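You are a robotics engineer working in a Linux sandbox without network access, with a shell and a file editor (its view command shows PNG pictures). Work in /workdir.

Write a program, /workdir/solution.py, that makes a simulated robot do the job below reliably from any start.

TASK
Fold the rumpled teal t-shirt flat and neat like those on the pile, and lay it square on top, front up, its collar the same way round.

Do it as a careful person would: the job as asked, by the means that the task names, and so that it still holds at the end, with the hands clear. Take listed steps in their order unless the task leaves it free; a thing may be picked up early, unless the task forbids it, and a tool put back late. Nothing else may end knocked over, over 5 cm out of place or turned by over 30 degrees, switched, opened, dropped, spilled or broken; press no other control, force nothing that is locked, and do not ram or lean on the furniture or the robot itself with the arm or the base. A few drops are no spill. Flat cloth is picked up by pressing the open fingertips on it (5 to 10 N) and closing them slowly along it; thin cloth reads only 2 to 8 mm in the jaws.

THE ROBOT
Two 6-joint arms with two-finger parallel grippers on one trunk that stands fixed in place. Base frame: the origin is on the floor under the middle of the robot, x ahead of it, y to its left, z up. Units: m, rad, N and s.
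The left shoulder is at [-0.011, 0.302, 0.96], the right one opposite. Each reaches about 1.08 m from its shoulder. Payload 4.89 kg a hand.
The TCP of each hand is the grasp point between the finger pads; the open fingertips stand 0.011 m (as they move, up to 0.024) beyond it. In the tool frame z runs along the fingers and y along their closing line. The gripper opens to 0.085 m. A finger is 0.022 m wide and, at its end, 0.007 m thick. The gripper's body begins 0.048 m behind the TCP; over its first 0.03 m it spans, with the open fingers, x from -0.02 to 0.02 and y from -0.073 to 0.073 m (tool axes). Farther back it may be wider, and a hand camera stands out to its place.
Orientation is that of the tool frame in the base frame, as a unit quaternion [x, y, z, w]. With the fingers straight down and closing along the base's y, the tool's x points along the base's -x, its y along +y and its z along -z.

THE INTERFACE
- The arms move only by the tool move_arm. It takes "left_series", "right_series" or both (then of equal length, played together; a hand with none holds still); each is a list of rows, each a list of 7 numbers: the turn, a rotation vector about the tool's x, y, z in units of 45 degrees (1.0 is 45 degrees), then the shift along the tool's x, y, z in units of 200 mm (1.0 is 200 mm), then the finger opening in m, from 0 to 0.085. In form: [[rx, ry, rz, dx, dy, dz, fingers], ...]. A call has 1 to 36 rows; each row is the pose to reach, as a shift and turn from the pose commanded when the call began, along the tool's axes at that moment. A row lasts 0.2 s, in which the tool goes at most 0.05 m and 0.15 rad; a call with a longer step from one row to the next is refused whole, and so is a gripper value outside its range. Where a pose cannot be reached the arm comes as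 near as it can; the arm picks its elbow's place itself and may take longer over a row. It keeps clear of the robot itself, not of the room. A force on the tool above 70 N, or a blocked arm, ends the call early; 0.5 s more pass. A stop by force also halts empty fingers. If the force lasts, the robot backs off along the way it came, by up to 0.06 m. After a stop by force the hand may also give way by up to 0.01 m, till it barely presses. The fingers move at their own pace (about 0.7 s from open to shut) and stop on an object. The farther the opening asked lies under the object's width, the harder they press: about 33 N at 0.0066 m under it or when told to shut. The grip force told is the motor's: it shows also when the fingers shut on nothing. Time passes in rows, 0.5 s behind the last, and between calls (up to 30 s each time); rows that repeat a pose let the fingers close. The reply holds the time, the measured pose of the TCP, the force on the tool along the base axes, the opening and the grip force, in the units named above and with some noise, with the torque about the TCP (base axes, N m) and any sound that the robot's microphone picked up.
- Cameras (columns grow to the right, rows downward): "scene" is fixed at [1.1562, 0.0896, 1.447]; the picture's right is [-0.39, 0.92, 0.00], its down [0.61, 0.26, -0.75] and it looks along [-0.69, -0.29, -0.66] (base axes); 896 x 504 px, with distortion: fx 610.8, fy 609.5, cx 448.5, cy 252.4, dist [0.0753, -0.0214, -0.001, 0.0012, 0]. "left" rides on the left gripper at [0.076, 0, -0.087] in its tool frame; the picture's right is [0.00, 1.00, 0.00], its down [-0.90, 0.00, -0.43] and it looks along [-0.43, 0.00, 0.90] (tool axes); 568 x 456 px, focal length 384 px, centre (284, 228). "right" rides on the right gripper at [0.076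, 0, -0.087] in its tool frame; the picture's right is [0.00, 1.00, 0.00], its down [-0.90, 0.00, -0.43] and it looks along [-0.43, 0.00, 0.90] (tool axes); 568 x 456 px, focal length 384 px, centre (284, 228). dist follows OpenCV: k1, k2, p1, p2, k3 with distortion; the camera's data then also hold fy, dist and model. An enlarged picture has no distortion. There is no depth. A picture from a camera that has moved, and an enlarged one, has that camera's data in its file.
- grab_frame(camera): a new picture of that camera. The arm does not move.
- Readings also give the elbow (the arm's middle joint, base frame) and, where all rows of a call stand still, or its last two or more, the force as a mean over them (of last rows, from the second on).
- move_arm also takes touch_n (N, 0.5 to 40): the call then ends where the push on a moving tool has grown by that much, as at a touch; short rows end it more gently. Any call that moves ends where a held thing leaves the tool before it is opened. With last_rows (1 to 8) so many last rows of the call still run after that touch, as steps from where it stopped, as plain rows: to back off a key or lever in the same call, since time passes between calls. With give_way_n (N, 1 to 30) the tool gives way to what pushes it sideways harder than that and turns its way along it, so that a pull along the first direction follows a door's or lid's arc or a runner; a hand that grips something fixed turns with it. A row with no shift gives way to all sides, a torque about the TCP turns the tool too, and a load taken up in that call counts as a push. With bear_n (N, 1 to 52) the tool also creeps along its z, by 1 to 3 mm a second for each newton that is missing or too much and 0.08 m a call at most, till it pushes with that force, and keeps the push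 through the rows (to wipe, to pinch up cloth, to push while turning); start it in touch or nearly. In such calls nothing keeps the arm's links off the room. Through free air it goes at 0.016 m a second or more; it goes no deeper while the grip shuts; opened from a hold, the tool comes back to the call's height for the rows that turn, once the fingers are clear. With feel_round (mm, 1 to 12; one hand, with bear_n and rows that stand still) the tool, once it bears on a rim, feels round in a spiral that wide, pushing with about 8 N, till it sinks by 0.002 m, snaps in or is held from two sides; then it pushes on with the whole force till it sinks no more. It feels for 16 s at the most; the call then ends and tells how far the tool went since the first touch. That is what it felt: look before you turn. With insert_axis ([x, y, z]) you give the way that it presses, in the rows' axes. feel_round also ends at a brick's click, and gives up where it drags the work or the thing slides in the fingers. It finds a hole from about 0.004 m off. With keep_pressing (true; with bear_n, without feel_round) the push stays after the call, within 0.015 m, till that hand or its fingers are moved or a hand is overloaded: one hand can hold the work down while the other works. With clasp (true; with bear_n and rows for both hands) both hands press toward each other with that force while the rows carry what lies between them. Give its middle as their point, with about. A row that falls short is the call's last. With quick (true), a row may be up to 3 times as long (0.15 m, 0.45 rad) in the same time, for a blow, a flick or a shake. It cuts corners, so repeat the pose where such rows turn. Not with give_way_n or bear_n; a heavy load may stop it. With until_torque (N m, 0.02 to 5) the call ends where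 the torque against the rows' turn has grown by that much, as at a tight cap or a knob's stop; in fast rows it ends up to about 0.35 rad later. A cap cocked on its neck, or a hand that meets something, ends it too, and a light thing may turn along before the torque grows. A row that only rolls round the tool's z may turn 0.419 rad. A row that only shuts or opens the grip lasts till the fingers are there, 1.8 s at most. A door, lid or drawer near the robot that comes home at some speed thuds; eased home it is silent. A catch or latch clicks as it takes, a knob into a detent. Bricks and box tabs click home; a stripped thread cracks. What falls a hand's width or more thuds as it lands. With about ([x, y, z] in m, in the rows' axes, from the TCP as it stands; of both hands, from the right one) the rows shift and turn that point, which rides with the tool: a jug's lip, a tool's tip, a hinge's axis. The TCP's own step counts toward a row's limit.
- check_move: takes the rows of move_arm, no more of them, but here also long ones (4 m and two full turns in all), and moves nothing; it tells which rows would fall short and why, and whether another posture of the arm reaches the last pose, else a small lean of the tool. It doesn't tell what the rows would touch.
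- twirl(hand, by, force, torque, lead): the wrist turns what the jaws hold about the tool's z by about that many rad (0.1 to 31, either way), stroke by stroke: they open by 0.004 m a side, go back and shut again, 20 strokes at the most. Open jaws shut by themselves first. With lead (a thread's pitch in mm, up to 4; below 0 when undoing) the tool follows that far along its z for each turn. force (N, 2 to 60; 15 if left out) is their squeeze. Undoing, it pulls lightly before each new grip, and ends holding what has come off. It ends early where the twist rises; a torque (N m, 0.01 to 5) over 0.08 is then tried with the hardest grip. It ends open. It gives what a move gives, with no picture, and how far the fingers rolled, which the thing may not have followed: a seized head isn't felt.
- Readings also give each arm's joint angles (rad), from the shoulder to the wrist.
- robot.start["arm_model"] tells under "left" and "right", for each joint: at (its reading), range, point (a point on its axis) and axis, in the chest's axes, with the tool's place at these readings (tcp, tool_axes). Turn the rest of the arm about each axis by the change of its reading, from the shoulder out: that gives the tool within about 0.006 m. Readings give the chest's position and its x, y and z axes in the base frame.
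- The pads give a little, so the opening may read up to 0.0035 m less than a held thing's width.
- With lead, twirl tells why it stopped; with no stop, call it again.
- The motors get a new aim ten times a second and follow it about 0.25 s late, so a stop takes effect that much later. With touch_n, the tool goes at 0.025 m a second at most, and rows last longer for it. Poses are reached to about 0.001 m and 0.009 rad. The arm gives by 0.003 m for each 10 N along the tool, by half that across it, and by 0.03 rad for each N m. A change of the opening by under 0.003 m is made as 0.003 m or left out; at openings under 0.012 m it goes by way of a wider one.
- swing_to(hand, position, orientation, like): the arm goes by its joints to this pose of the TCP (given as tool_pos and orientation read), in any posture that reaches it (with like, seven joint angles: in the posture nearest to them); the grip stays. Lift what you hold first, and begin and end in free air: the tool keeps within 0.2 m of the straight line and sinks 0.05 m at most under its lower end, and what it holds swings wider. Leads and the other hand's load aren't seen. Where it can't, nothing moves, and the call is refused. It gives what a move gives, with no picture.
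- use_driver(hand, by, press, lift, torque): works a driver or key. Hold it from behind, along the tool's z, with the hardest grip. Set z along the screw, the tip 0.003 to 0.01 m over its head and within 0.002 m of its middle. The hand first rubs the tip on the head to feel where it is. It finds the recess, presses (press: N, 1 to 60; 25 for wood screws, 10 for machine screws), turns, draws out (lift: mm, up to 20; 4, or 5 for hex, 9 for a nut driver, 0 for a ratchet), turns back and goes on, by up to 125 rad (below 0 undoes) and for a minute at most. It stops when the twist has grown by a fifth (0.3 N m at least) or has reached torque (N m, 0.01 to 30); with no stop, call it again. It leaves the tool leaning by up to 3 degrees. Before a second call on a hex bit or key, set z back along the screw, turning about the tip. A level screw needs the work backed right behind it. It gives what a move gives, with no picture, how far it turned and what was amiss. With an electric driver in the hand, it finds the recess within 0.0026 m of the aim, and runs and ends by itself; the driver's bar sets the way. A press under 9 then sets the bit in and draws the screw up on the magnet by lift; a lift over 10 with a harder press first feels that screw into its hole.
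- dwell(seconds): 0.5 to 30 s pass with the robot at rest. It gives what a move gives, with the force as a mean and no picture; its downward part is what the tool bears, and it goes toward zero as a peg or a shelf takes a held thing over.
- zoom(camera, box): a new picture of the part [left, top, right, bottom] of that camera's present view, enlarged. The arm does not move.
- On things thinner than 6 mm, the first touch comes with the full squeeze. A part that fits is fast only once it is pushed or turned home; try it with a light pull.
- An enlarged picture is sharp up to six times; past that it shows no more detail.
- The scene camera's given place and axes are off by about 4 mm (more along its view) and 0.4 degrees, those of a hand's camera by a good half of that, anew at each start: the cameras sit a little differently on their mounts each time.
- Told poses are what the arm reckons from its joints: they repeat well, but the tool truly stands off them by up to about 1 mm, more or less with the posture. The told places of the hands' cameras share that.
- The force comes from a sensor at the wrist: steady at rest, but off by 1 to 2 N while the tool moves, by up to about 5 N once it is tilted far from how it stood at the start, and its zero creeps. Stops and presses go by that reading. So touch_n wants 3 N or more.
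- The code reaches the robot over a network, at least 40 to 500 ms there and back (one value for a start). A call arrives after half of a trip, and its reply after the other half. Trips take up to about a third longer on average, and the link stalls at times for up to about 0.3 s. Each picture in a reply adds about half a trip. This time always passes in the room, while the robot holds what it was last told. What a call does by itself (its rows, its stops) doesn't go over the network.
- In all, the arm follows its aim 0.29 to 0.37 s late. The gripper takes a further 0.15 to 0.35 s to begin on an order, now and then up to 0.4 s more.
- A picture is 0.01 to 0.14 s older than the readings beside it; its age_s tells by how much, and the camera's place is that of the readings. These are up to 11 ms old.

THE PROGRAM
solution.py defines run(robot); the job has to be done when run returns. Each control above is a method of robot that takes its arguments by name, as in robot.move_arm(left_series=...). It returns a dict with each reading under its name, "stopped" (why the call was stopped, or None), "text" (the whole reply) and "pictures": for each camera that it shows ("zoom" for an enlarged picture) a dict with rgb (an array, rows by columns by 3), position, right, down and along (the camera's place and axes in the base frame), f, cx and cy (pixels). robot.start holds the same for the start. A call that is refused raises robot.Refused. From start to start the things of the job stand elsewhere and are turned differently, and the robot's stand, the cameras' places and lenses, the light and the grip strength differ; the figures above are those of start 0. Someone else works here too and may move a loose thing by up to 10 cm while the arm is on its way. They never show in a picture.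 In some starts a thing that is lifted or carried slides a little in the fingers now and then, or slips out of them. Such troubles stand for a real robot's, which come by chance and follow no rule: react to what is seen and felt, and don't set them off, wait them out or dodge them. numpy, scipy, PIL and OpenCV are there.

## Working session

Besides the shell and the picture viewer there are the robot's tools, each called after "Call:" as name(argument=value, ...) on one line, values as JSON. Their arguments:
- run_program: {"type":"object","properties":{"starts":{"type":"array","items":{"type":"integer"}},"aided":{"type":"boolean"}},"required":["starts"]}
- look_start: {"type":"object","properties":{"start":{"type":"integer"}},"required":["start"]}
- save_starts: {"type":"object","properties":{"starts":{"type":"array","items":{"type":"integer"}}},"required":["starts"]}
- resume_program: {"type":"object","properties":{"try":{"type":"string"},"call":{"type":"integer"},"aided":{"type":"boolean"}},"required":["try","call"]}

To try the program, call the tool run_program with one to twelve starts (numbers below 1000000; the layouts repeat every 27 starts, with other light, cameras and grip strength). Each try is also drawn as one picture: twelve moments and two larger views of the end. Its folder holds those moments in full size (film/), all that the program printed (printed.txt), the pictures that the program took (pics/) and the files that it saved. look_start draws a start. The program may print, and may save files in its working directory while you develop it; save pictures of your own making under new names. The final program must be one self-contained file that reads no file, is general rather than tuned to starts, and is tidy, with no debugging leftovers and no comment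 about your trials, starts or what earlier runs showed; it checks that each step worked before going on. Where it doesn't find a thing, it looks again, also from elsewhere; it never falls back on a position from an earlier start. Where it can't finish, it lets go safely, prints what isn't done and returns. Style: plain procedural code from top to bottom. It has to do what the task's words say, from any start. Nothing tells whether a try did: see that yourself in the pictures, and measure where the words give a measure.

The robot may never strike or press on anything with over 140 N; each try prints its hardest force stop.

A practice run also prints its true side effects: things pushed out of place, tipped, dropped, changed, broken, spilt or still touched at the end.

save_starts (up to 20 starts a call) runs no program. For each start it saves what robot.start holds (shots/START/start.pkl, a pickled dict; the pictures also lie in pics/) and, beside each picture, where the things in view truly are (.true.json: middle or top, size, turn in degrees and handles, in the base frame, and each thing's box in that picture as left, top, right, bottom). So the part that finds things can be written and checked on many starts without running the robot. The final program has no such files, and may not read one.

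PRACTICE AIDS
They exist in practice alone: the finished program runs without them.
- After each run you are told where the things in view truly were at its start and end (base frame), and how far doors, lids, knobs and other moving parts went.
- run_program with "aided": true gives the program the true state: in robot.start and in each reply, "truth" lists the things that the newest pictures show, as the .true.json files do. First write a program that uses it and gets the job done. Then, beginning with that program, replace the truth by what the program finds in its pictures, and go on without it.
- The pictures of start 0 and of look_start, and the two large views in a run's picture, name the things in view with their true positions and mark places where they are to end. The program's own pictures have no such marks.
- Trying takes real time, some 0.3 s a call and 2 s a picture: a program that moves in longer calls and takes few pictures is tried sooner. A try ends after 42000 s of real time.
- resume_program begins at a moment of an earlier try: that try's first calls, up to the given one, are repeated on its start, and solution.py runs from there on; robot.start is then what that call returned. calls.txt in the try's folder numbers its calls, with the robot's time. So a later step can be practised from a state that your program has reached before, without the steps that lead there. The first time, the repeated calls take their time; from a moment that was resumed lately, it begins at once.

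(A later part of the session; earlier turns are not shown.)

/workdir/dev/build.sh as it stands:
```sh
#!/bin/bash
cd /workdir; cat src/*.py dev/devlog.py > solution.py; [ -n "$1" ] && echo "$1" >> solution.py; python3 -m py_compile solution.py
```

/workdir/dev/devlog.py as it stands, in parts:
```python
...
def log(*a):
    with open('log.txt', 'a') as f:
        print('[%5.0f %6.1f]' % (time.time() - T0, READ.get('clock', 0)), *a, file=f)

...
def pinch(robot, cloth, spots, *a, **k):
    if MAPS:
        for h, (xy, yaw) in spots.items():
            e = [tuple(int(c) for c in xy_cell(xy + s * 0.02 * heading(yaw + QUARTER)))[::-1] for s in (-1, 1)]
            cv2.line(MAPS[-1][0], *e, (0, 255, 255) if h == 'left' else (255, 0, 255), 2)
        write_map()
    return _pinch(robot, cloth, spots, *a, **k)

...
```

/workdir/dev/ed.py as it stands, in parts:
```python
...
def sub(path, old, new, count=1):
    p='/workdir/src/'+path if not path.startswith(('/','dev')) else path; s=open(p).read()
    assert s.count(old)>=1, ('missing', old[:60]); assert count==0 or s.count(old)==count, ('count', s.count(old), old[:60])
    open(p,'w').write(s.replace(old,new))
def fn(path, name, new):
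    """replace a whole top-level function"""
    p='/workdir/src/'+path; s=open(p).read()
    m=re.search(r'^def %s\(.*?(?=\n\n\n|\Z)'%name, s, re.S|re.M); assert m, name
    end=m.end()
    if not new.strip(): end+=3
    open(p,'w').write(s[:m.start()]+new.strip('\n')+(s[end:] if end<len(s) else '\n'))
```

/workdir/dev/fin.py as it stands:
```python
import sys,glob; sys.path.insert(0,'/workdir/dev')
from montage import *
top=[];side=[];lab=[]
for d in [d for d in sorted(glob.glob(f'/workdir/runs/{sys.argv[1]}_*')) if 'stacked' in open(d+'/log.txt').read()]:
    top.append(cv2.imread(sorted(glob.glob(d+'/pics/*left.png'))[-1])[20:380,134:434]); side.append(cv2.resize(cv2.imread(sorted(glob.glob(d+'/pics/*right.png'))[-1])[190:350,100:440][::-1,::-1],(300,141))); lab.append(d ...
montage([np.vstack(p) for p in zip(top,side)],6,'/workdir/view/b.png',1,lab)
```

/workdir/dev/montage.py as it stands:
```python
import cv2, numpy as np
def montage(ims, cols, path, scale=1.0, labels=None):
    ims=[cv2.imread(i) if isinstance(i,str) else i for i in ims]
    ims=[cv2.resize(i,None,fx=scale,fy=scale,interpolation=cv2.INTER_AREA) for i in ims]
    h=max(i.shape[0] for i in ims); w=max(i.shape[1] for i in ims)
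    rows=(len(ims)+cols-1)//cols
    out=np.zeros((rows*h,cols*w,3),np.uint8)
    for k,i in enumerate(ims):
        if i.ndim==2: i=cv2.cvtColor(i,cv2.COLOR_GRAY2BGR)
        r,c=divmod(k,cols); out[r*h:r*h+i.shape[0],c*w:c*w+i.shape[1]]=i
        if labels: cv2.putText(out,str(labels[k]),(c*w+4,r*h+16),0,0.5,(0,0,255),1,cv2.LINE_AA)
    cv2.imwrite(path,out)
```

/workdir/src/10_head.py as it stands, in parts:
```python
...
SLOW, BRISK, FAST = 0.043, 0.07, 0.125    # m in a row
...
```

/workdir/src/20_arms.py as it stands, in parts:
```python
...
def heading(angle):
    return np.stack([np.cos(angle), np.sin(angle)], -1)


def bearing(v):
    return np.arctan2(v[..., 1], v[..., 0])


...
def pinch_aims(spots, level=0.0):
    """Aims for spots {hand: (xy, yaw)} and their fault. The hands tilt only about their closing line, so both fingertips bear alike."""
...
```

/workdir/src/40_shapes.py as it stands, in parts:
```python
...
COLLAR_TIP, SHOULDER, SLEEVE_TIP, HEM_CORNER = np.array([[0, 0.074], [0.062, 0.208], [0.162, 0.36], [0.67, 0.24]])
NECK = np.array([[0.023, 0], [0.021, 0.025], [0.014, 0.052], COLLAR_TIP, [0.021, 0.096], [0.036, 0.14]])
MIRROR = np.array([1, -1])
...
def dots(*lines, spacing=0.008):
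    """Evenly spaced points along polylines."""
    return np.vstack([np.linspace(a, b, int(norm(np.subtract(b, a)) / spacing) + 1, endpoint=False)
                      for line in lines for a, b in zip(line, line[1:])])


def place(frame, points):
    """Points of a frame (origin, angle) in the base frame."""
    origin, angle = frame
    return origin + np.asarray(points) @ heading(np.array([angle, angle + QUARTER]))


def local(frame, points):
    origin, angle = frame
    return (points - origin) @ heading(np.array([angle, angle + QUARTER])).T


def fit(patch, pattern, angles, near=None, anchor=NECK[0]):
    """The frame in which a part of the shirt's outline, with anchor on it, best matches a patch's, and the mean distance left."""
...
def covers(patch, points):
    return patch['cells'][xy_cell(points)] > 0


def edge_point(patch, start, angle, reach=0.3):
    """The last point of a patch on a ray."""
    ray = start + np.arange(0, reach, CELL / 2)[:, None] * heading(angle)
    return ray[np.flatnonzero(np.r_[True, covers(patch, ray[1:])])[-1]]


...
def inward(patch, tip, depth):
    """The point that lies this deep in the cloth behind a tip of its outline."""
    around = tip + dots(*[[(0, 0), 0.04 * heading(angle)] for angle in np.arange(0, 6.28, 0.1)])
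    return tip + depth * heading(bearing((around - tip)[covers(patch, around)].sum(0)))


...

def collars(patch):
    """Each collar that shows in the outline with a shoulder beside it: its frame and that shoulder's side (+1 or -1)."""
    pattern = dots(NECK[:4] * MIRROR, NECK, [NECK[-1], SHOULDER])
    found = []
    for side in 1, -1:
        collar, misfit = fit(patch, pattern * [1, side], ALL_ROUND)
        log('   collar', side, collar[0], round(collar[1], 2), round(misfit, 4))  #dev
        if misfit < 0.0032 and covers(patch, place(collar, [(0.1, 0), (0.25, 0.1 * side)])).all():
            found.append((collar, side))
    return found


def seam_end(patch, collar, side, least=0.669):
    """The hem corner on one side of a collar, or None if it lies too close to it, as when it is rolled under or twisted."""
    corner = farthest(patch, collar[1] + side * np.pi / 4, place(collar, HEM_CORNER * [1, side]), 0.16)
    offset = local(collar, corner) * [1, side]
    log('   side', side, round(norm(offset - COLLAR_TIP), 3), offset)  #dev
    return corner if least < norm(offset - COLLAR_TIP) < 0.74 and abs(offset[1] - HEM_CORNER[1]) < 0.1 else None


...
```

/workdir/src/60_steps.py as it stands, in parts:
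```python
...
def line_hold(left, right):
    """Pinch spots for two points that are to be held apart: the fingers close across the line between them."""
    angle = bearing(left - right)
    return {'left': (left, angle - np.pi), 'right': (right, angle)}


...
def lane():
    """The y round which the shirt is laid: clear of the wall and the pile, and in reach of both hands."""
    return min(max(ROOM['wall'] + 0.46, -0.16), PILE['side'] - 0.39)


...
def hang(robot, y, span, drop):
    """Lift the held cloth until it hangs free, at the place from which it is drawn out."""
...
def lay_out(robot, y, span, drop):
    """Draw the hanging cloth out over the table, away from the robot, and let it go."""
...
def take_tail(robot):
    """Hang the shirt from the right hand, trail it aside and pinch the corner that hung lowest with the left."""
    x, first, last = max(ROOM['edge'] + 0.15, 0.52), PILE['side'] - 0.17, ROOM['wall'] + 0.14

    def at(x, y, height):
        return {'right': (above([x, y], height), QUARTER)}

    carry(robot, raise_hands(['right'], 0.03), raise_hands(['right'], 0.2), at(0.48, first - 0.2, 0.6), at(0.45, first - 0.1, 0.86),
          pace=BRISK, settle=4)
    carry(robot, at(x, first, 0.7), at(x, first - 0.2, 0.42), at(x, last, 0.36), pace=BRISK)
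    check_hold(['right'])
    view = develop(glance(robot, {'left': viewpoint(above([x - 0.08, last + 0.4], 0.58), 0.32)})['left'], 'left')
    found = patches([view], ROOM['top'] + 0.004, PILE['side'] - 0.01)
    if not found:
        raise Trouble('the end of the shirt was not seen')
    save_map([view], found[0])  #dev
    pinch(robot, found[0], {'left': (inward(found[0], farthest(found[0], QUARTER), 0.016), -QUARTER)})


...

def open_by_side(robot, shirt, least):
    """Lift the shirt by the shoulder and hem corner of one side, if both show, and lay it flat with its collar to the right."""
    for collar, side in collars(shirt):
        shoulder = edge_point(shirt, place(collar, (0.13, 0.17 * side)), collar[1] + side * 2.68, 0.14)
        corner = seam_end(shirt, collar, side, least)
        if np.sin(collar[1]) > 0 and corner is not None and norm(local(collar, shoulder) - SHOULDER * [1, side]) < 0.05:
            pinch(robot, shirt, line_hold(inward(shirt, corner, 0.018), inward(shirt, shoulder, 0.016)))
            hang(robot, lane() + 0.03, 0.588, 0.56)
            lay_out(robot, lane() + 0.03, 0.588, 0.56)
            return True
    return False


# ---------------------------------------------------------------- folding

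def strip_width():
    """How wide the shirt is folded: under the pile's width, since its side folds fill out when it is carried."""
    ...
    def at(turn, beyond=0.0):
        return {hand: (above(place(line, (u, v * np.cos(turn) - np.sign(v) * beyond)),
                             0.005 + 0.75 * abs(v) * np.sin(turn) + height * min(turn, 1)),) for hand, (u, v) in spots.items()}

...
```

```bash
cd /workdir && python3 - <<'EOF'
exec(open('dev/ed.py').read())
fn('40_shapes.py','collars','''def collars(patch):
    """Each collar that shows on the right of the outline with a shoulder beside it: its frame and that shoulder's side (+1 or -1)."""
    found = []
    for side, end, worst in (1, (SHOULDER + SLEEVE_TIP) / 2, 0.0042), (-1, SHOULDER, 0.0033):
        pattern = dots(NECK[:4] * MIRROR, NECK, [NECK[-1], SHOULDER, end])
        collar, misfit = fit(patch, pattern * [1, side], np.arange(0.3, 2.0, 0.08))
        log('   collar', side, collar[0], round(collar[1], 2), round(misfit, 4))  #dev
        if misfit < worst and covers(patch, place(collar, [(0.1, 0), (0.25, 0.1 * side)])).all():
            found.append((collar, side))
    return found
''')
fn('60_steps.py','open_by_side','''def open_by_side(robot, shirt, least):
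    """Lift the shirt by the shoulder and hem corner of one side, if both show, and lay it flat with its collar to the right."""
    for collar, side in collars(shirt):
        shoulder = edge_point(shirt, place(collar, (0.13, 0.17 * side)), collar[1] + side * 2.68, 0.14)
        corner = seam_end(shirt, collar, side, least)
        if corner is not None and norm(local(collar, shoulder) - SHOULDER * [1, side]) < 0.05:
            hem, shoulder = inward(shirt, corner, 0.018), inward(shirt, shoulder, 0.016)
            for short in 0, 0.015, 0.03, 0.05:
                spots = line_hold(hem + short * heading(bearing(shoulder - hem)), shoulder)
                if pinch_aims(spots)[1] < 0.02:
                    pinch(robot, shirt, spots)
                    hang(robot, lane() + 0.03, 0.588 - short, 0.56)
                    lay_out(robot, lane() + 0.03, 0.588 - short, 0.56)
                    return True
    return False
''')
sub('60_steps.py','''at(0.48, first - 0.2, 0.6), at(0.45, first - 0.1, 0.86),
          pace=BRISK, settle=4)''','''at(x - 0.04, first - 0.2, 0.6),
          at(x - 0.06, first - 0.15, 0.86), pace=BRISK, settle=4)''')
EOF
sed -n 100,126p runs/041_start86/log.txt; cat dev/devlog.py; dev/build.sh && python3 dev/fake.py 038_start19 | tail -5
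```

```text
[ 1493  162.8] move 1    l [0.414 0.206 1.291] ln[-0. -0.] off[ 0 -3  1]5 F[0.3, -2.4, -0.6] w0.003 g5.6 r [ 0.414 -0.48   1.29 ] ln[ 0.05 -0.19] off[0 1 0]4 F[0.4, 2.1, -0.9] w0.0042 g25.1 
[ 1504  163.7] move 1    l [0.414 0.216 1.291] ln[-0. -0.] off[ 0 -3  1]5 F[0.5, -3.3, 0.0] w0.003 g5.4 r [ 0.414 -0.49   1.291] ln[ 0.   -0.27] off[0 1 1]8 F[0.4, 2.9, -1.2] w0.0042 g24.9 
[ 1504  163.7]    span 0.71 3.0999999999999996
[ 1571  169.4] move 23    l [1.053 0.217 0.765] ln[ 0.4  -0.19] off[-1 -2  0]3 F[-0.1, -2.2, -0.1] w0.003 g4.9 r [ 1.054 -0.491  0.765] ln[ 0.36 -0.41] off[-1  0  0]4 F[0.2, 2.3, -1.1] w0.0042 g25.1 
[ 1583  170.8] move 1    l [1.053 0.217 0.765] ln[ 0.4  -0.19] off[-1 -2  0]3 F[0.5, -0.1, -0.1] w0.0353 g0.1 r [ 1.054 -0.492  0.765] ln[ 0.36 -0.41] off[-1 -1  0]4 F[0.4, -0.3, -1.1] w0.0353 g0.1 
[ 1583  170.8] === stage 0 False
[ 1589  173.3] move 8 q   l [0.64  0.11  1.316] ln[ 0.07 -0.03] off[-1 -2  1]3 F[0.5, 0.1, -0.1] w0.0851 g0.0 r [ 0.641 -0.324  1.315] ln[ 0.05 -0.  ] off[0 0 1]3 F[-0.1, -0.7, -0.2] w0.0851 g0.0 
[ 1590  173.3] truth right [[0.814, -0.161, 0.744], [1.107, 0.143, 0.75], [0.631, -0.036, 0.745], [0.973, -0.549, 0.767]] [0.715, -0.402, 0.742] 0.65 0.773
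[ 1590  173.3] look 0.224 cut 0.0 2 print 98
[ 1591  173.3]    collar 1 [ 0.699 -0.413] 0.59 0.0029
[ 1591  173.3]    collar -1 [ 0.629 -0.278] 0.37 0.0037
[ 1591  173.3]    side 1 0.674 [0.655 0.23 ]
[ 1591  173.3] pinch [ 1.107  0.127 -2.51  -2.99 ] [ 0.651 -0.206  0.632  0.632] 0.042
[ 1591  173.3] TROUBLE the cloth lies out of reach
[ 1592  175.6] move 1    l [0.64  0.11  1.315] ln[ 0.07 -0.03] off[-1 -2  1]3 F[0.4, 0.2, 0.1] w0.0505 g0.0 r [ 0.641 -0.323  1.315] ln[ 0.04 -0.  ] off[0 1 0]4 F[0.0, -0.7, -0.1] w0.0505 g0.1 
[ 1593  176.5] move 1 q   l [0.64  0.11  1.315] ln[ 0.07 -0.03] off[-1 -2  1]3 F[0.3, 0.1, 0.2] w0.0505 g0.1 r [ 0.641 -0.323  1.315] ln[ 0.04 -0.  ] off[0 1 0]4 F[0.1, -0.7, -0.2] w0.0505 g0.1 
[ 1593  176.5] === stage 0 False
[ 1594  178.3] move 2 q   l [0.64  0.111 1.315] ln[ 0.07 -0.03] off[-1 -1  1]3 F[0.1, 0.0, 0.3] w0.0851 g0.1 r [ 0.641 -0.323  1.315] ln[ 0.04 -0.  ] off[0 1 0]4 F[0.0, -0.7, -0.3] w0.0851 g0.0 
[ 1595  178.3] truth right [[0.814, -0.161, 0.744], [1.107, 0.143, 0.75], [0.631, -0.036, 0.745], [0.973, -0.549, 0.767]] [0.715, -0.402, 0.742] 0.65 0.773
[ 1595  178.3] look 0.224 cut 0.0 2 print 98
[ 1595  178.3]    collar 1 [ 0.697 -0.409] 0.59 0.0028
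[ 1595  178.3]    collar -1 [ 0.63  -0.278] 0.35 0.0036
[ 1595  178.3]    side 1 0.669 [0.652 0.227]
[ 1595  178.3] pinch [ 1.107  0.126 -2.517 -2.997] [ 0.651 -0.203  0.625  0.625] 0.042
[ 1595  178.3] TROUBLE the cloth lies out of reach
[ 1596  180.5] move 1    l [0.64  0.111 1.315] ln[ 0.07 -0.03] off[-1 -1  1]3 F[-0.2, 0.0, 0.3] w0.0505 g0.1 r [ 0.641 -0.323  1.315] ln[ 0.04 -0.  ] off[0 1 0]4 F[0.1, -0.8, -0.2] w0.0505 g0.1 
[ 1597  181.4] move 1 q   l [0.64  0.111 1.315] ln[ 0.07 -0.03] off[-1 -1  1]3 F[0.3, 0.0, 0.5] w0.0505 g0.0 r [ 0.641 -0.323  1.315] ln[ 0.04 -0.  ] off[0 1 0]4 F[-0.1, -0.8, -0.2] w0.0505 g0.0 

import time, os, pickle
np.set_printoptions(precision=3, suppress=True, linewidth=200, legacy='1.25')
T0 = time.time()

def log(*a):
    with open('log.txt', 'a') as f:
        print('[%5.0f %6.1f]' % (time.time() - T0, READ.get('clock', 0)), *a, file=f)

def log_move(series, path, quick, options):
    r = READ
    log('move', len(next(iter(series.values()))), 'q' if quick else '', options or '', (r['stopped'] or '')[:300],
        *[f"{h[0]} {fingertip(h)} ln{lean_of(pose(h)[1]).round(2)} off{np.rint(1000*(r[h + '_tool_pos']-AIMED[h][0])).astype(int)}{1000*Rotation.from_matrix(AIMED[h][1].T@pose(h)[1]).magnitude():.0f} F{r[h + '_force']} w{r[h + '_gripper_width']} g{r[h + '_gripper_force']}" for h in path],
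        [l[:150] for l in r['text'].split('\n') if not l.startswith(('left_', 'right_', 'chest', 'clock', 'left joints', 'right joints', 'stopped', 'stops so'))] or '')

TRUTH = {}
def log_truth(r, tag=''):
    for t in r.get('truth') or []:
        if 'own_corners' in t:
            TRUTH.update(t)
            log('truth', tag, t['own_corners'], t['neck'], t['lies_open'], t['top_z'])

def variant(tag):
    os.makedirs('/tmp/variants', exist_ok=True)
    for k in range(100):
        try:
            os.mkdir(f'/tmp/variants/{tag}_{k}')
            log('variant', k, time.time())
            return k
        except FileExistsError:
            pass

DEV_ROUNDS, DEV_HEAP = 10, True
MAPS = []
def save_map(views, patch, height=0.004):
    z = ROOM['top'] + height
    w = [on_level(v, 'clear', z) for v in views]
    a = (sum(on_level(v, 'rgb', z) * k[..., None] for v, k in zip(views, w)) / (sum(w)[..., None] + 1e-6)).astype(np.uint8)[..., ::-1].copy()
    a[xy_cell(patch['outline'])] = (0, 0, 255)
    r0, c0 = xy_cell([ROOM['edge'] - 0.06, ROOM['wall'] - 0.02])
    MAPS.append((a, int(r0), int(c0))); write_map()

def write_map():
    a, r0, c0 = MAPS[-1]
    cv2.imwrite('map%02d.jpg' % len(MAPS), a[r0:r0 + 350, c0:c0 + 650])

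_pinch = globals().get('pinch')
def pinch(robot, cloth, spots, *a, **k):
    if MAPS:
        for h, (xy, yaw) in spots.items():
            e = [tuple(int(c) for c in xy_cell(xy + s * 0.02 * heading(yaw + QUARTER)))[::-1] for s in (-1, 1)]
            cv2.line(MAPS[-1][0], *e, (0, 255, 255) if h == 'left' else (255, 0, 255), 2)
        write_map()
    return _pinch(robot, cloth, spots, *a, **k)

def dev_checkpoint(stage, notes):
    log('=== stage', stage, notes)
    if stage >= DEV_UNTIL: raise DevStop()
    pickle.dump((stage, notes, ROOM, PILE, SQUINT, GRIP), open('ck_%06.1f.pkl' % READ['clock'], 'wb'))

def dev_resume(robot, stage, notes):
    if robot.start['clock'] > 1:
        stage, notes, *dicts = pickle.load(open('/tmp/resume.pkl', 'rb'))
        for d, e in zip((ROOM, PILE, SQUINT, GRIP), dicts): d.update(e)
    return stage, notes

def profile(patch):
    P = local((PILE['middle'], PILE['facing']), patch['outline'])
    return np.array([P[:, 0].min(), P[:, 0].max()]), np.rint(1000 * np.array([[f(P[abs(P[:, 0] - u) < 0.03, 1]) for u in np.arange(-0.14, 0.13, 0.05)] for f in (np.min, np.max)])).astype(int).tolist()

def dev_hang():
    if TRUTH:
        l, r = fingertip('left'), fingertip('right')
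        P = local(((l + r)[:2] / 2, bearing(l - r) - QUARTER), np.array(TRUTH['own_corners'][:2] + [TRUTH['neck']])[:, :2])
        log('   hang truth H1 H2 neck y', P[:, 1], 'x', P[:, 0], 'drop', round(l[2] - TRUTH['neck'][2], 3), [lean_of(pose(h)[1]).round(2) for h in SIDE])

def dev_final(robot):
    m = PILE['middle']
    glance(robot, {'right': (above([max(m[0] - 0.03, 0.42), m[1] - 0.42], 0.12), QUARTER, (0, 0.8))})

class DevStop(Exception): pass
DEV_UNTIL = 9
def dev_setup(k): pass
_run = run
def run(robot):
    dev_setup(variant('v'))
    try: _run(robot)
    except DevStop: pass
Not done: the shirt is not folded on the pile: the shirt would not lie flat and folded.
done 12
```

```bash
cd /workdir && rm -rf /tmp/variants; dev/build.sh "DEV_ROUNDS = 16"
```

```text
(no output)
```

Call:
run_program(starts=[135,136,137,138,139,140,141,142,143,144,145,146], aided=true)

```text
start 135: the program ran to its end; ended at 228 s after 114 calls; force stops 0; side effects: none; picture: runs/042_start135/film.png
truly, at the start (base frame, m): rumpled teal t-shirt middle [0.845, -0.212, 0.783], its own corners (two of the hem, then the upper outer ends) [[0.723, -0.163, 0.745], [0.872, -0.209, 0.747], [0.72, -0.288, 0.742], [0.789, -0.126, 0.741]], the middle of its top edge [0.964, -0.291, 0.746], 14% lying open
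truly, at the end (base frame, m): rumpled teal t-shirt middle [0.809, 0.483, 0.793], its own corners (two of the hem, then the upper outer ends) [[0.967, 0.591, 0.784], [0.951, 0.396, 0.783], [0.921, 0.513, 0.79], [0.889, 0.473, 0.784]], the middle of its top edge [0.978, 0.48, 0.781], 27% lying open
The shirt lies folded on the pile.

start 136: the program ran to its end; ended at 221 s after 112 calls; force stops 0; side effects: none; picture: runs/042_start136/film.png
truly, at the start (base frame, m): rumpled teal t-shirt middle [0.752, -0.239, 0.783], its own corners (two of the hem, then the upper outer ends) [[0.622, -0.264, 0.745], [0.773, -0.222, 0.747], [0.688, -0.371, 0.742], [0.658, -0.197, 0.741]], the middle of its top edge [0.894, -0.241, 0.746], 14% lying open
truly, at the end (base frame, m): rumpled teal t-shirt middle [0.803, 0.489, 0.792], its own corners (two of the hem, then the upper outer ends) [[0.951, 0.575, 0.788], [0.956, 0.403, 0.8], [0.873, 0.555, 0.798], [0.887, 0.484, 0.784]], the middle of its top edge [0.971, 0.491, 0.781], 26% lying open
The shirt lies folded on the pile.

start 137: the program ran to its end; ended at 242 s after 108 calls; force stops 0; side effects: none; picture: runs/042_start137/film.png
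truly, at the start (base frame, m): rumpled teal t-shirt middle [0.654, -0.162, 0.783], its own corners (two of the hem, then the upper outer ends) [[0.523, -0.179, 0.745], [0.676, -0.146, 0.747], [0.582, -0.289, 0.742], [0.563, -0.115, 0.741]], the middle of its top edge [0.796, -0.173, 0.746], 14% lying open
truly, at the end (base frame, m): rumpled teal t-shirt middle [0.666, 0.487, 0.793], its own corners (two of the hem, then the upper outer ends) [[0.82, 0.579, 0.782], [0.815, 0.412, 0.785], [0.759, 0.539, 0.799], [0.771, 0.449, 0.8]], the middle of its top edge [0.835, 0.467, 0.781], 27% lying open; folded teal t-shirt middle [0.671, 0.487, 0.769], turned -89.0 degrees; folded teal t-shirt middle [0.688, 0.486, 0.749], turned -92.0 degrees
The shirt lies folded on the pile.

start 138: the program ran to its end; ended at 186 s after 105 calls; force stops 0; side effects: none; picture: runs/042_start138/film.png
truly, at the start (base frame, m): rumpled teal t-shirt middle [0.517, -0.379, 0.783], its own corners (two of the hem, then the upper outer ends) [[0.389, -0.349, 0.745], [0.544, -0.372, 0.747], [0.405, -0.474, 0.742], [0.448, -0.303, 0.741]], the middle of its top edge [0.646, -0.439, 0.746], 14% lying open
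truly, at the end (base frame, m): rumpled teal t-shirt middle [0.504, 0.394, 0.792], its own corners (two of the hem, then the upper outer ends) [[0.644, 0.479, 0.784], [0.646, 0.294, 0.784], [0.611, 0.444, 0.797], [0.594, 0.356, 0.79]], the middle of its top edge [0.678, 0.412, 0.781], 27% lying open; folded teal t-shirt middle [0.513, 0.386, 0.769], turned -89.0 degrees; folded teal t-shirt middle [0.531, 0.391, 0.749], turned -91.0 degrees; red foil praline middle [0.451, 0.788, 0.757], turned 90.0 degrees
The shirt lies folded on the pile.

start 139: the program ran to its end; ended at 215 s after 106 calls; force stops 0; side effects: none; picture: runs/042_start139/film.png
truly, at the start (base frame, m): rumpled teal t-shirt middle [0.655, -0.273, 0.783], its own corners (two of the hem, then the upper outer ends) [[0.524, -0.256, 0.745], [0.681, -0.263, 0.747], [0.553, -0.378, 0.742], [0.579, -0.204, 0.741]], the middle of its top edge [0.79, -0.32, 0.746], 14% lying open
truly, at the end (base frame, m): rumpled teal t-shirt middle [0.605, 0.482, 0.792], its own corners (two of the hem, then the upper outer ends) [[0.757, 0.575, 0.787], [0.754, 0.411, 0.79], [0.696, 0.528, 0.796], [0.699, 0.449, 0.786]], the middle of its top edge [0.777, 0.463, 0.781], 27% lying open; folded teal t-shirt middle [0.621, 0.486, 0.769], turned -89.0 degrees
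The shirt lies folded on the pile.

start 140: the program ran to its end; ended at 223 s after 101 calls; force stops 0; side effects: none; picture: runs/042_start140/film.png
truly, at the start (base frame, m): rumpled teal t-shirt middle [0.82, -0.2, 0.783], its own corners (two of the hem, then the upper outer ends) [[0.688, -0.201, 0.745], [0.844, -0.186, 0.747], [0.733, -0.318, 0.742], [0.735, -0.142, 0.741]], the middle of its top edge [0.959, -0.227, 0.746], 14% lying open
truly, at the end (base frame, m): rumpled teal t-shirt middle [0.812, 0.489, 0.793], its own corners (two of the hem, then the upper outer ends) [[0.958, 0.577, 0.783], [0.956, 0.414, 0.784], [0.923, 0.553, 0.802], [0.88, 0.432, 0.798]], the middle of its top edge [0.983, 0.479, 0.781], 27% lying open
The shirt lies folded on the pile.

start 141: the program ran to its end; ended at 191 s after 105 calls; force stops 0; side effects: none; picture: runs/042_start141/film.png
truly, at the start (base frame, m): rumpled teal t-shirt middle [0.776, -0.24, 0.783], its own corners (two of the hem, then the upper outer ends) [[0.644, -0.253, 0.745], [0.798, -0.225, 0.747], [0.699, -0.365, 0.742], [0.686, -0.19, 0.741]], the middle of its top edge [0.917, -0.256, 0.746], 14% lying open
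truly, at the end (base frame, m): rumpled teal t-shirt middle [0.758, 0.437, 0.794], its own corners (two of the hem, then the upper outer ends) [[0.911, 0.519, 0.787], [0.892, 0.352, 0.789], [0.842, 0.482, 0.797], [0.862, 0.409, 0.794]], the middle of its top edge [0.929, 0.428, 0.781], 27% lying open; folded teal t-shirt middle [0.769, 0.435, 0.769], turned -89.0 degrees
The shirt lies folded on the pile.

start 142: the program ran to its end; ended at 560 s after 261 calls; force stops 0; side effects: none; picture: runs/042_start142/film.png
truly, at the start (base frame, m): rumpled teal t-shirt middle [0.403, -0.271, 0.783], its own corners (two of the hem, then the upper outer ends) [[0.284, -0.215, 0.745], [0.43, -0.27, 0.747], [0.273, -0.34, 0.742], [0.352, -0.183, 0.741]], the middle of its top edge [0.516, -0.357, 0.746], 14% lying open
truly, at the end (base frame, m): rumpled teal t-shirt middle [0.403, 0.486, 0.792], its own corners (two of the hem, then the upper outer ends) [[0.552, 0.571, 0.79], [0.546, 0.391, 0.781], [0.529, 0.509, 0.785], [0.467, 0.451, 0.784]], the middle of its top edge [0.576, 0.501, 0.781], 28% lying open; folded teal t-shirt middle [0.419, 0.483, 0.769], turned -89.0 degrees; folded teal t-shirt middle [0.437, 0.475, 0.749], turned -91.0 degrees
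The shirt lies folded on the pile.

start 143: the program ran to its end; ended at 192 s after 104 calls; force stops 0; side effects: none; picture: runs/042_start143/film.png
truly, at the start (base frame, m): rumpled teal t-shirt middle [0.813, -0.177, 0.783], its own corners (two of the hem, then the upper outer ends) [[0.684, -0.149, 0.745], [0.84, -0.169, 0.747], [0.702, -0.272, 0.742], [0.744, -0.101, 0.741]], the middle of its top edge [0.943, -0.235, 0.746], 14% lying open
truly, at the end (base frame, m): rumpled teal t-shirt middle [0.8, 0.484, 0.793], its own corners (two of the hem, then the upper outer ends) [[0.95, 0.572, 0.781], [0.967, 0.411, 0.784], [0.877, 0.512, 0.795], [0.882, 0.484, 0.784]], the middle of its top edge [0.965, 0.476, 0.781], 26% lying open
The shirt lies folded on the pile.

start 144: the program ran to its end; ended at 201 s after 107 calls; force stops 0; side effects: none; picture: runs/042_start144/film.png
truly, at the start (base frame, m): rumpled teal t-shirt middle [0.541, -0.276, 0.783], its own corners (two of the hem, then the upper outer ends) [[0.414, -0.24, 0.745], [0.568, -0.271, 0.747], [0.424, -0.365, 0.742], [0.477, -0.197, 0.741]], the middle of its top edge [0.667, -0.343, 0.746], 14% lying open
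truly, at the end (base frame, m): rumpled teal t-shirt middle [0.499, 0.48, 0.792], its own corners (two of the hem, then the upper outer ends) [[0.648, 0.589, 0.792], [0.623, 0.394, 0.783], [0.595, 0.516, 0.794], [0.593, 0.448, 0.785]], the middle of its top edge [0.678, 0.475, 0.781], 28% lying open; folded teal t-shirt middle [0.513, 0.486, 0.769], turned -89.0 degrees; folded teal t-shirt middle [0.53, 0.491, 0.749], turned -91.0 degrees
The shirt lies folded on the pile.

start 145: the program ran to its end; ended at 204 s after 107 calls; force stops 0; side effects: none; picture: runs/042_start145/film.png
truly, at the start (base frame, m): rumpled teal t-shirt middle [0.716, -0.304, 0.783], its own corners (two of the hem, then the upper outer ends) [[0.584, -0.313, 0.745], [0.739, -0.289, 0.747], [0.636, -0.427, 0.742], [0.628, -0.251, 0.741]], the middle of its top edge [0.857, -0.324, 0.746], 14% lying open
truly, at the end (base frame, m): rumpled teal t-shirt middle [0.712, 0.435, 0.792], its own corners (two of the hem, then the upper outer ends) [[0.86, 0.531, 0.784], [0.845, 0.368, 0.796], [0.813, 0.478, 0.794], [0.808, 0.387, 0.789]], the middle of its top edge [0.889, 0.433, 0.781], 28% lying open; folded teal t-shirt middle [0.719, 0.437, 0.769], turned -89.0 degrees
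The shirt lies folded on the pile.

start 146: the program ran to its end; ended at 219 s after 109 calls; force stops 0; side effects: none; picture: runs/042_start146/film.png
truly, at the start (base frame, m): rumpled teal t-shirt middle [0.589, -0.329, 0.783], its own corners (two of the hem, then the upper outer ends) [[0.459, -0.307, 0.745], [0.615, -0.32, 0.747], [0.482, -0.43, 0.742], [0.515, -0.257, 0.741]], the middle of its top edge [0.721, -0.381, 0.746], 14% lying open
truly, at the end (base frame, m): rumpled teal t-shirt middle [0.602, 0.437, 0.793], its own corners (two of the hem, then the upper outer ends) [[0.752, 0.515, 0.789], [0.753, 0.355, 0.787], [0.703, 0.485, 0.799], [0.668, 0.377, 0.789]], the middle of its top edge [0.768, 0.447, 0.781], 25% lying open; folded teal t-shirt middle [0.619, 0.433, 0.769], turned -89.0 degrees; folded teal t-shirt middle [0.635, 0.432, 0.749], turned -92.0 degrees
The shirt lies folded on the pile.
```

```bash
cd /workdir; dev/res 042 | cut -c1-230; python3 dev/fin.py 042
```

```text
042_start135 0.596} 0.0386  variant 6 1
 pile [.806 .487] .015 [.348 .277]
 strip [ .76 -.113] 1.571 [.688 .242] .9 width .228 taper -.038
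 packet [ .76 -.278] 1.571 [.334 .25 ] .91
 pile [.806 .487] .015 [.348 .277]
 shift .32
 pile [.816 .152] .025 [.348 .277]
 stacked [.351 .304] .8559 (([-.173, .176]), [[-135, -133, -138, -145, -150, -153], [134, 133, 136, 141, 142, 149]])
 stacked [.35 .3 ] .8559 (([-.174, .176]), [[-134, -133, -136, -143, -144, -151], [134, 133, 136, 139, 141, 147]])
 stacked [.349 .288] .8840 (([-.175, .174]), [[-133, -133, -136, -141, -142, -147], [134, 133, 136, 139, 139, 139]])
 stacked [.349 .288] .8869 (([-.174, .174]), [[-134, -133, -136, -141, -143, -147], [134, 133, 136, 139, 139, 139]])
 print off [ .003 -.012]
 back [ .008 -.004] -.015
 FAULT None
042_start136 0.594} 0.0388  variant 11 
 pile [.807 .487] .016 [.349 .277]
 strip [ .755 -.122] 1.571 [.682 .248] .89 width .228 taper -.041
 packet [ .755 -.288] 1.548 [.336 .25 ] .89
 pile [.807 .487] .017 [.349 .277]
 shift .36
 pile [.818 .109] .046 [.352 .278]
 stacked [.353 .307] .8428 (([-.183, .171]), [[-133, -131, -132, -135, -139, -144], [134, 133, 136, 145, 155, 161]])
 stacked [.351 .296] .8720 (([-.183, .171]), [[-132, -131, -131, -135, -139, -143], [135, 133, 136, 143, 149, 150]])
 stacked [.351 .293] .8758 (([-.182, .171]), [[-132, -131, -132, -135, -139, -143], [134, 133, 136, 141, 145, 146]])
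 print off [-.006 -. ]
 back [ .001 -.003] .047
 FAULT None
042_start137 0.446} 0.0386  variant 9 1
 pile [.661 .488] .008 [.352 .276]
 strip [ .731 -.115] 1.568 [.688 .246] .89 width .229 taper -.033
 packet [ .726 -.275] 1.557 [.346 .246] .9
 pile [.66 .488] .009 [.352 .276]
 shift .12
 pile [.664 .349] .032 [.353 .277]
 stacked [.357 .298] .8639 (([-.182, .183]), [[-134, -133, -138, -144, -149, -149], [132, 131, 128, 135, 141, 142]])
 stacked [.363 .286] .8730 (([-.182, .183]), [[-134, -133, -136, -137, -136, -141], [132, 131, 130, 135, 141, 143]])
 print off [ .003 -.015]
 back [.011 .006] -.023
 FAULT None
042_start138 0.296} 0.0385  variant 1 1
 pile [.512 .388] .016 [.352 .278]
 strip [ .718 -.145] 1.584 [.682 .248] .9 width .232 taper -.034
 packet [ .721 -.299] 1.563 [.349 .247] .91
 pile [.512 .389] .016 [.352 .278]
 shift .0
 stacked [.362 .308] .8516 (([-.181, .187]), [[-135, -133, -135, -137, -138, -140], [133, 134, 145, 155, 164, 166]])
 stacked [.362 .302] .8614 (([-.181, .187]), [[-133, -133, -135, -137, -138, -139], [134, 134, 144, 153, 158, 158]])
 stacked [.363 .297] .8693 (([-.18 , .187]), [[-133, -133, -135, -137, -138, -139], [134, 134, 143, 149, 154, 154]])
 stacked [.362 .297] .8687 (([-.181, .187]), [[-133, -133, -135, -137, -138, -139], [134, 134, 143, 149, 152, 154]])
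 print off [.004 .002]
 FAULT None
042_start139 0.396} 0.039  variant 7 1
 pile [.609 .487] .008 [.351 .278]
 strip [ .743 -.12 ] 1.561 [.68 .254] .9 width .238 taper -.042
 packet [ .735 -.28 ] 1.587 [.349 .253] .89
 pile [.611 .487] .008 [.352 .278]
 shift .08
 pile [.615 .393] .03 [.353 .278]
 stacked [.36 .3 ] .8706 (([-.185, .177]), [[-134, -139, -147, -150, -153, -152], [135, 133, 131, 138, 141, 142]])
 stacked [.36 .296] .8766 (([-.186, .177]), [[-134, -139, -145, -148, -147, -144], [135, 133, 132, 138, 141, 143]])
 stacked [.362 .29 ] .8831 (([-.186, .177]), [[-134, -137, -141, -142, -144, -144], [135, 133, 132, 138, 141, 142]])
 print off [-.005 -.019]
 back [ .003 -. ] -.027
 FAULT None
042_start140 0.594} 0.0384  variant 10 
 pile [.808 .487] .009 [.35 .276]
 strip [ .762 -.119] 1.53 [.687 .239] .9 width .225 taper -.021
 packet [ .753 -.279] 1.531 [.347 .239] .9
 pile [.808 .486] .009 [.348 .276]
 shift .32
 pile [.811 .147] .03 [.348 .276]
 stacked [.355 .288] .8753 (([-.175, .18 ]), [[-132, -130, -130, -132, -142, -145], [133, 132, 129, 136, 139, 141]])
 print off [ .012 -.012]
 back [ .011 -.002] -.009
 FAULT None
042_start141 0.548} 0.0385  variant 5 1
 pile [.759 .437] .008 [.356 .281]
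 strip [ .734 -.142] 1.555 [.684 .248] .9 width .232 taper -.041
 packet [ .733 -.299] 1.541 [.345 .248] .9
 pile [.76 .437] .009 [.356 .282]
 shift .2
 pile [.763 .221] .032 [.355 .281]
 stacked [.364 .302] .8619 (([-.181, .184]), [[-134, -134, -136, -139, -143, -145], [135, 134, 136, 147, 153, 156]])
 stacked [.362 .296] .8705 (([-.18 , .182]), [[-134, -133, -136, -141, -143, -146], [135, 134, 134, 143, 146, 148]])
 print off [ .005 -.007]
 back [ .009 -. ] -.009
 FAULT None
042_start142 0.196} 0.0388  variant 8 1
 pile [.412 .486] .01 [.352 .276]
 strip [ .62 -.12] 1.583 [.676 .246] .92 width .235 taper -.012
 packet [ .626 -.269] 1.562 [.342 .256] .91
 pile [.412 .486] .009 [.353 .276]
 shift .36
 pile [.418 .109] .014 [.351 .277]
 stacked [.376 .299] .8660 (([-.193, .191]), [[-134, -134, -136, -140, -143, -139], [134, 141, 147, 150, 157, 160]])
 stacked [.374 .297] .8695 (([-.193, .19 ]), [[-134, -132, -136, -140, -143, -137], [134, 141, 147, 148, 151, 151]])
 stacked [.375 .296] .8644 (([-.193, .191]), [[-134, -132, -136, -140, -143, -139], [134, 141, 145, 146, 149, 149]])
 stacked [.375 .296] .8647 (([-.193, .191]), [[-134, -134, -136, -142, -143, -139], [134, 141, 145, 145, 147, 147]])
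 print off [ . -.003]
 back [ .004 -.001] .035
 FAULT the shirt stands out over the pile
 strip [ .628 -.113] 1.557 [.682 .258] .89 width .237 taper -.055
042_start143 0.594} 0.0384  variant 0 1
 pile [.807 .487] .015 [.353 .281]
 strip [ .756 -.12 ] 1.557 [.684 .254] .88 width .233 taper -.046
 packet [ .754 -.285] 1.521 [.339 .251] .91
 pile [.807 .486] .015 [.353 .282]
 shift .36
 pile [.814 .109] .046 [.352 .281]
 stacked [.35 .306] .8648 (([-.183, .166]), [[-134, -135, -140, -148, -152, -152], [135, 134, 137, 146, 152, 152]])
 stacked [.35 .294] .8892 (([-.183, .166]), [[-133, -135, -140, -146, -147, -144], [135, 134, 137, 143, 145, 146]])
 print off [-.016 -.01 ]
 back [ .001 -.005] .016
 FAULT None
042_start144 0.294} 0.0382  variant 4 1
 pile [.51 .487] .014 [.352 .277]
 strip [ .712 -.115] 1.571 [.688 .254] .91 width .241 taper -.043
 packet [ .714 -.272] 1.556 [.348 .258] .91
 pile [.51 .487] .016 [.353 .277]
 shift .0
 stacked [.368 .314] .8459 (([-.184, .183]), [[-135, -143, -149, -158, -163, -161], [133, 132, 135, 142, 149, 149]])
 stacked [.368 .29 ] .8866 (([-.183, .183]), [[-135, -141, -147, -150, -151, -151], [133, 132, 135, 138, 138, 137]])
 stacked [.368 .287] .8917 (([-.183, .183]), [[-137, -141, -145, -148, -147, -147], [133, 132, 135, 136, 136, 137]])
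 stacked [.366 .286] .8964 (([-.183, .183]), [[-135, -139, -145, -146, -144, -148], [135, 132, 135, 138, 138, 137]])
 print off [ .004 -.016]
 FAULT None
042_start145 0.496} 0.0384  variant 3 1
 pile [.709 .437] .015 [.349 .276]
 strip [ .736 -.135] 1.571 [.676 .238] .93 width .229 taper -.025
 packet [ .735 -.291] 1.585 [.342 .24 ] .91
 pile [.71 .438] .008 [.35 .276]
 shift .12
 pile [.714 .298] .033 [.35 .276]
 stacked [.362 .3 ] .8624 (([-.175, .186]), [[-131, -130, -137, -145, -150, -150], [134, 133, 133, 142, 146, 147]])
 stacked [.36 .286] .8904 (([-.175, .186]), [[-130, -129, -135, -141, -141, -140], [135, 135, 134, 136, 138, 141]])
 print off [ .011 -.008]
 back [.012 .002] -.008
 FAULT None
042_start146 0.398} 0.0386  variant 2 1
 pile [.613 .436] .009 [.356 .28 ]
 strip [ .743 -.141] 1.571 [.684 .244] .9 width .23 taper -.03
 packet [ .734 -.305] 1.598 [.342 .252] .89
 pile [.613 .436] .009 [.356 .28 ]
 shift .04
 pile [.614 .379] .024 [.355 .28 ]
 stacked [.359 .303] .8541 (([-.186, .172]), [[-133, -133, -132, -137, -144, -145], [137, 135, 136, 147, 152, 157]])
 stacked [.359 .297] .8645 (([-.186, .174]), [[-134, -134, -132, -137, -144, -145], [137, 135, 136, 143, 146, 151]])
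 stacked [.359 .294] .8761 (([-.186, .174]), [[-133, -132, -132, -137, -144, -145], [135, 135, 136, 145, 146, 147]])
 print off [-.014 .001]
 back [-. -.004] .01
 FAULT None
```

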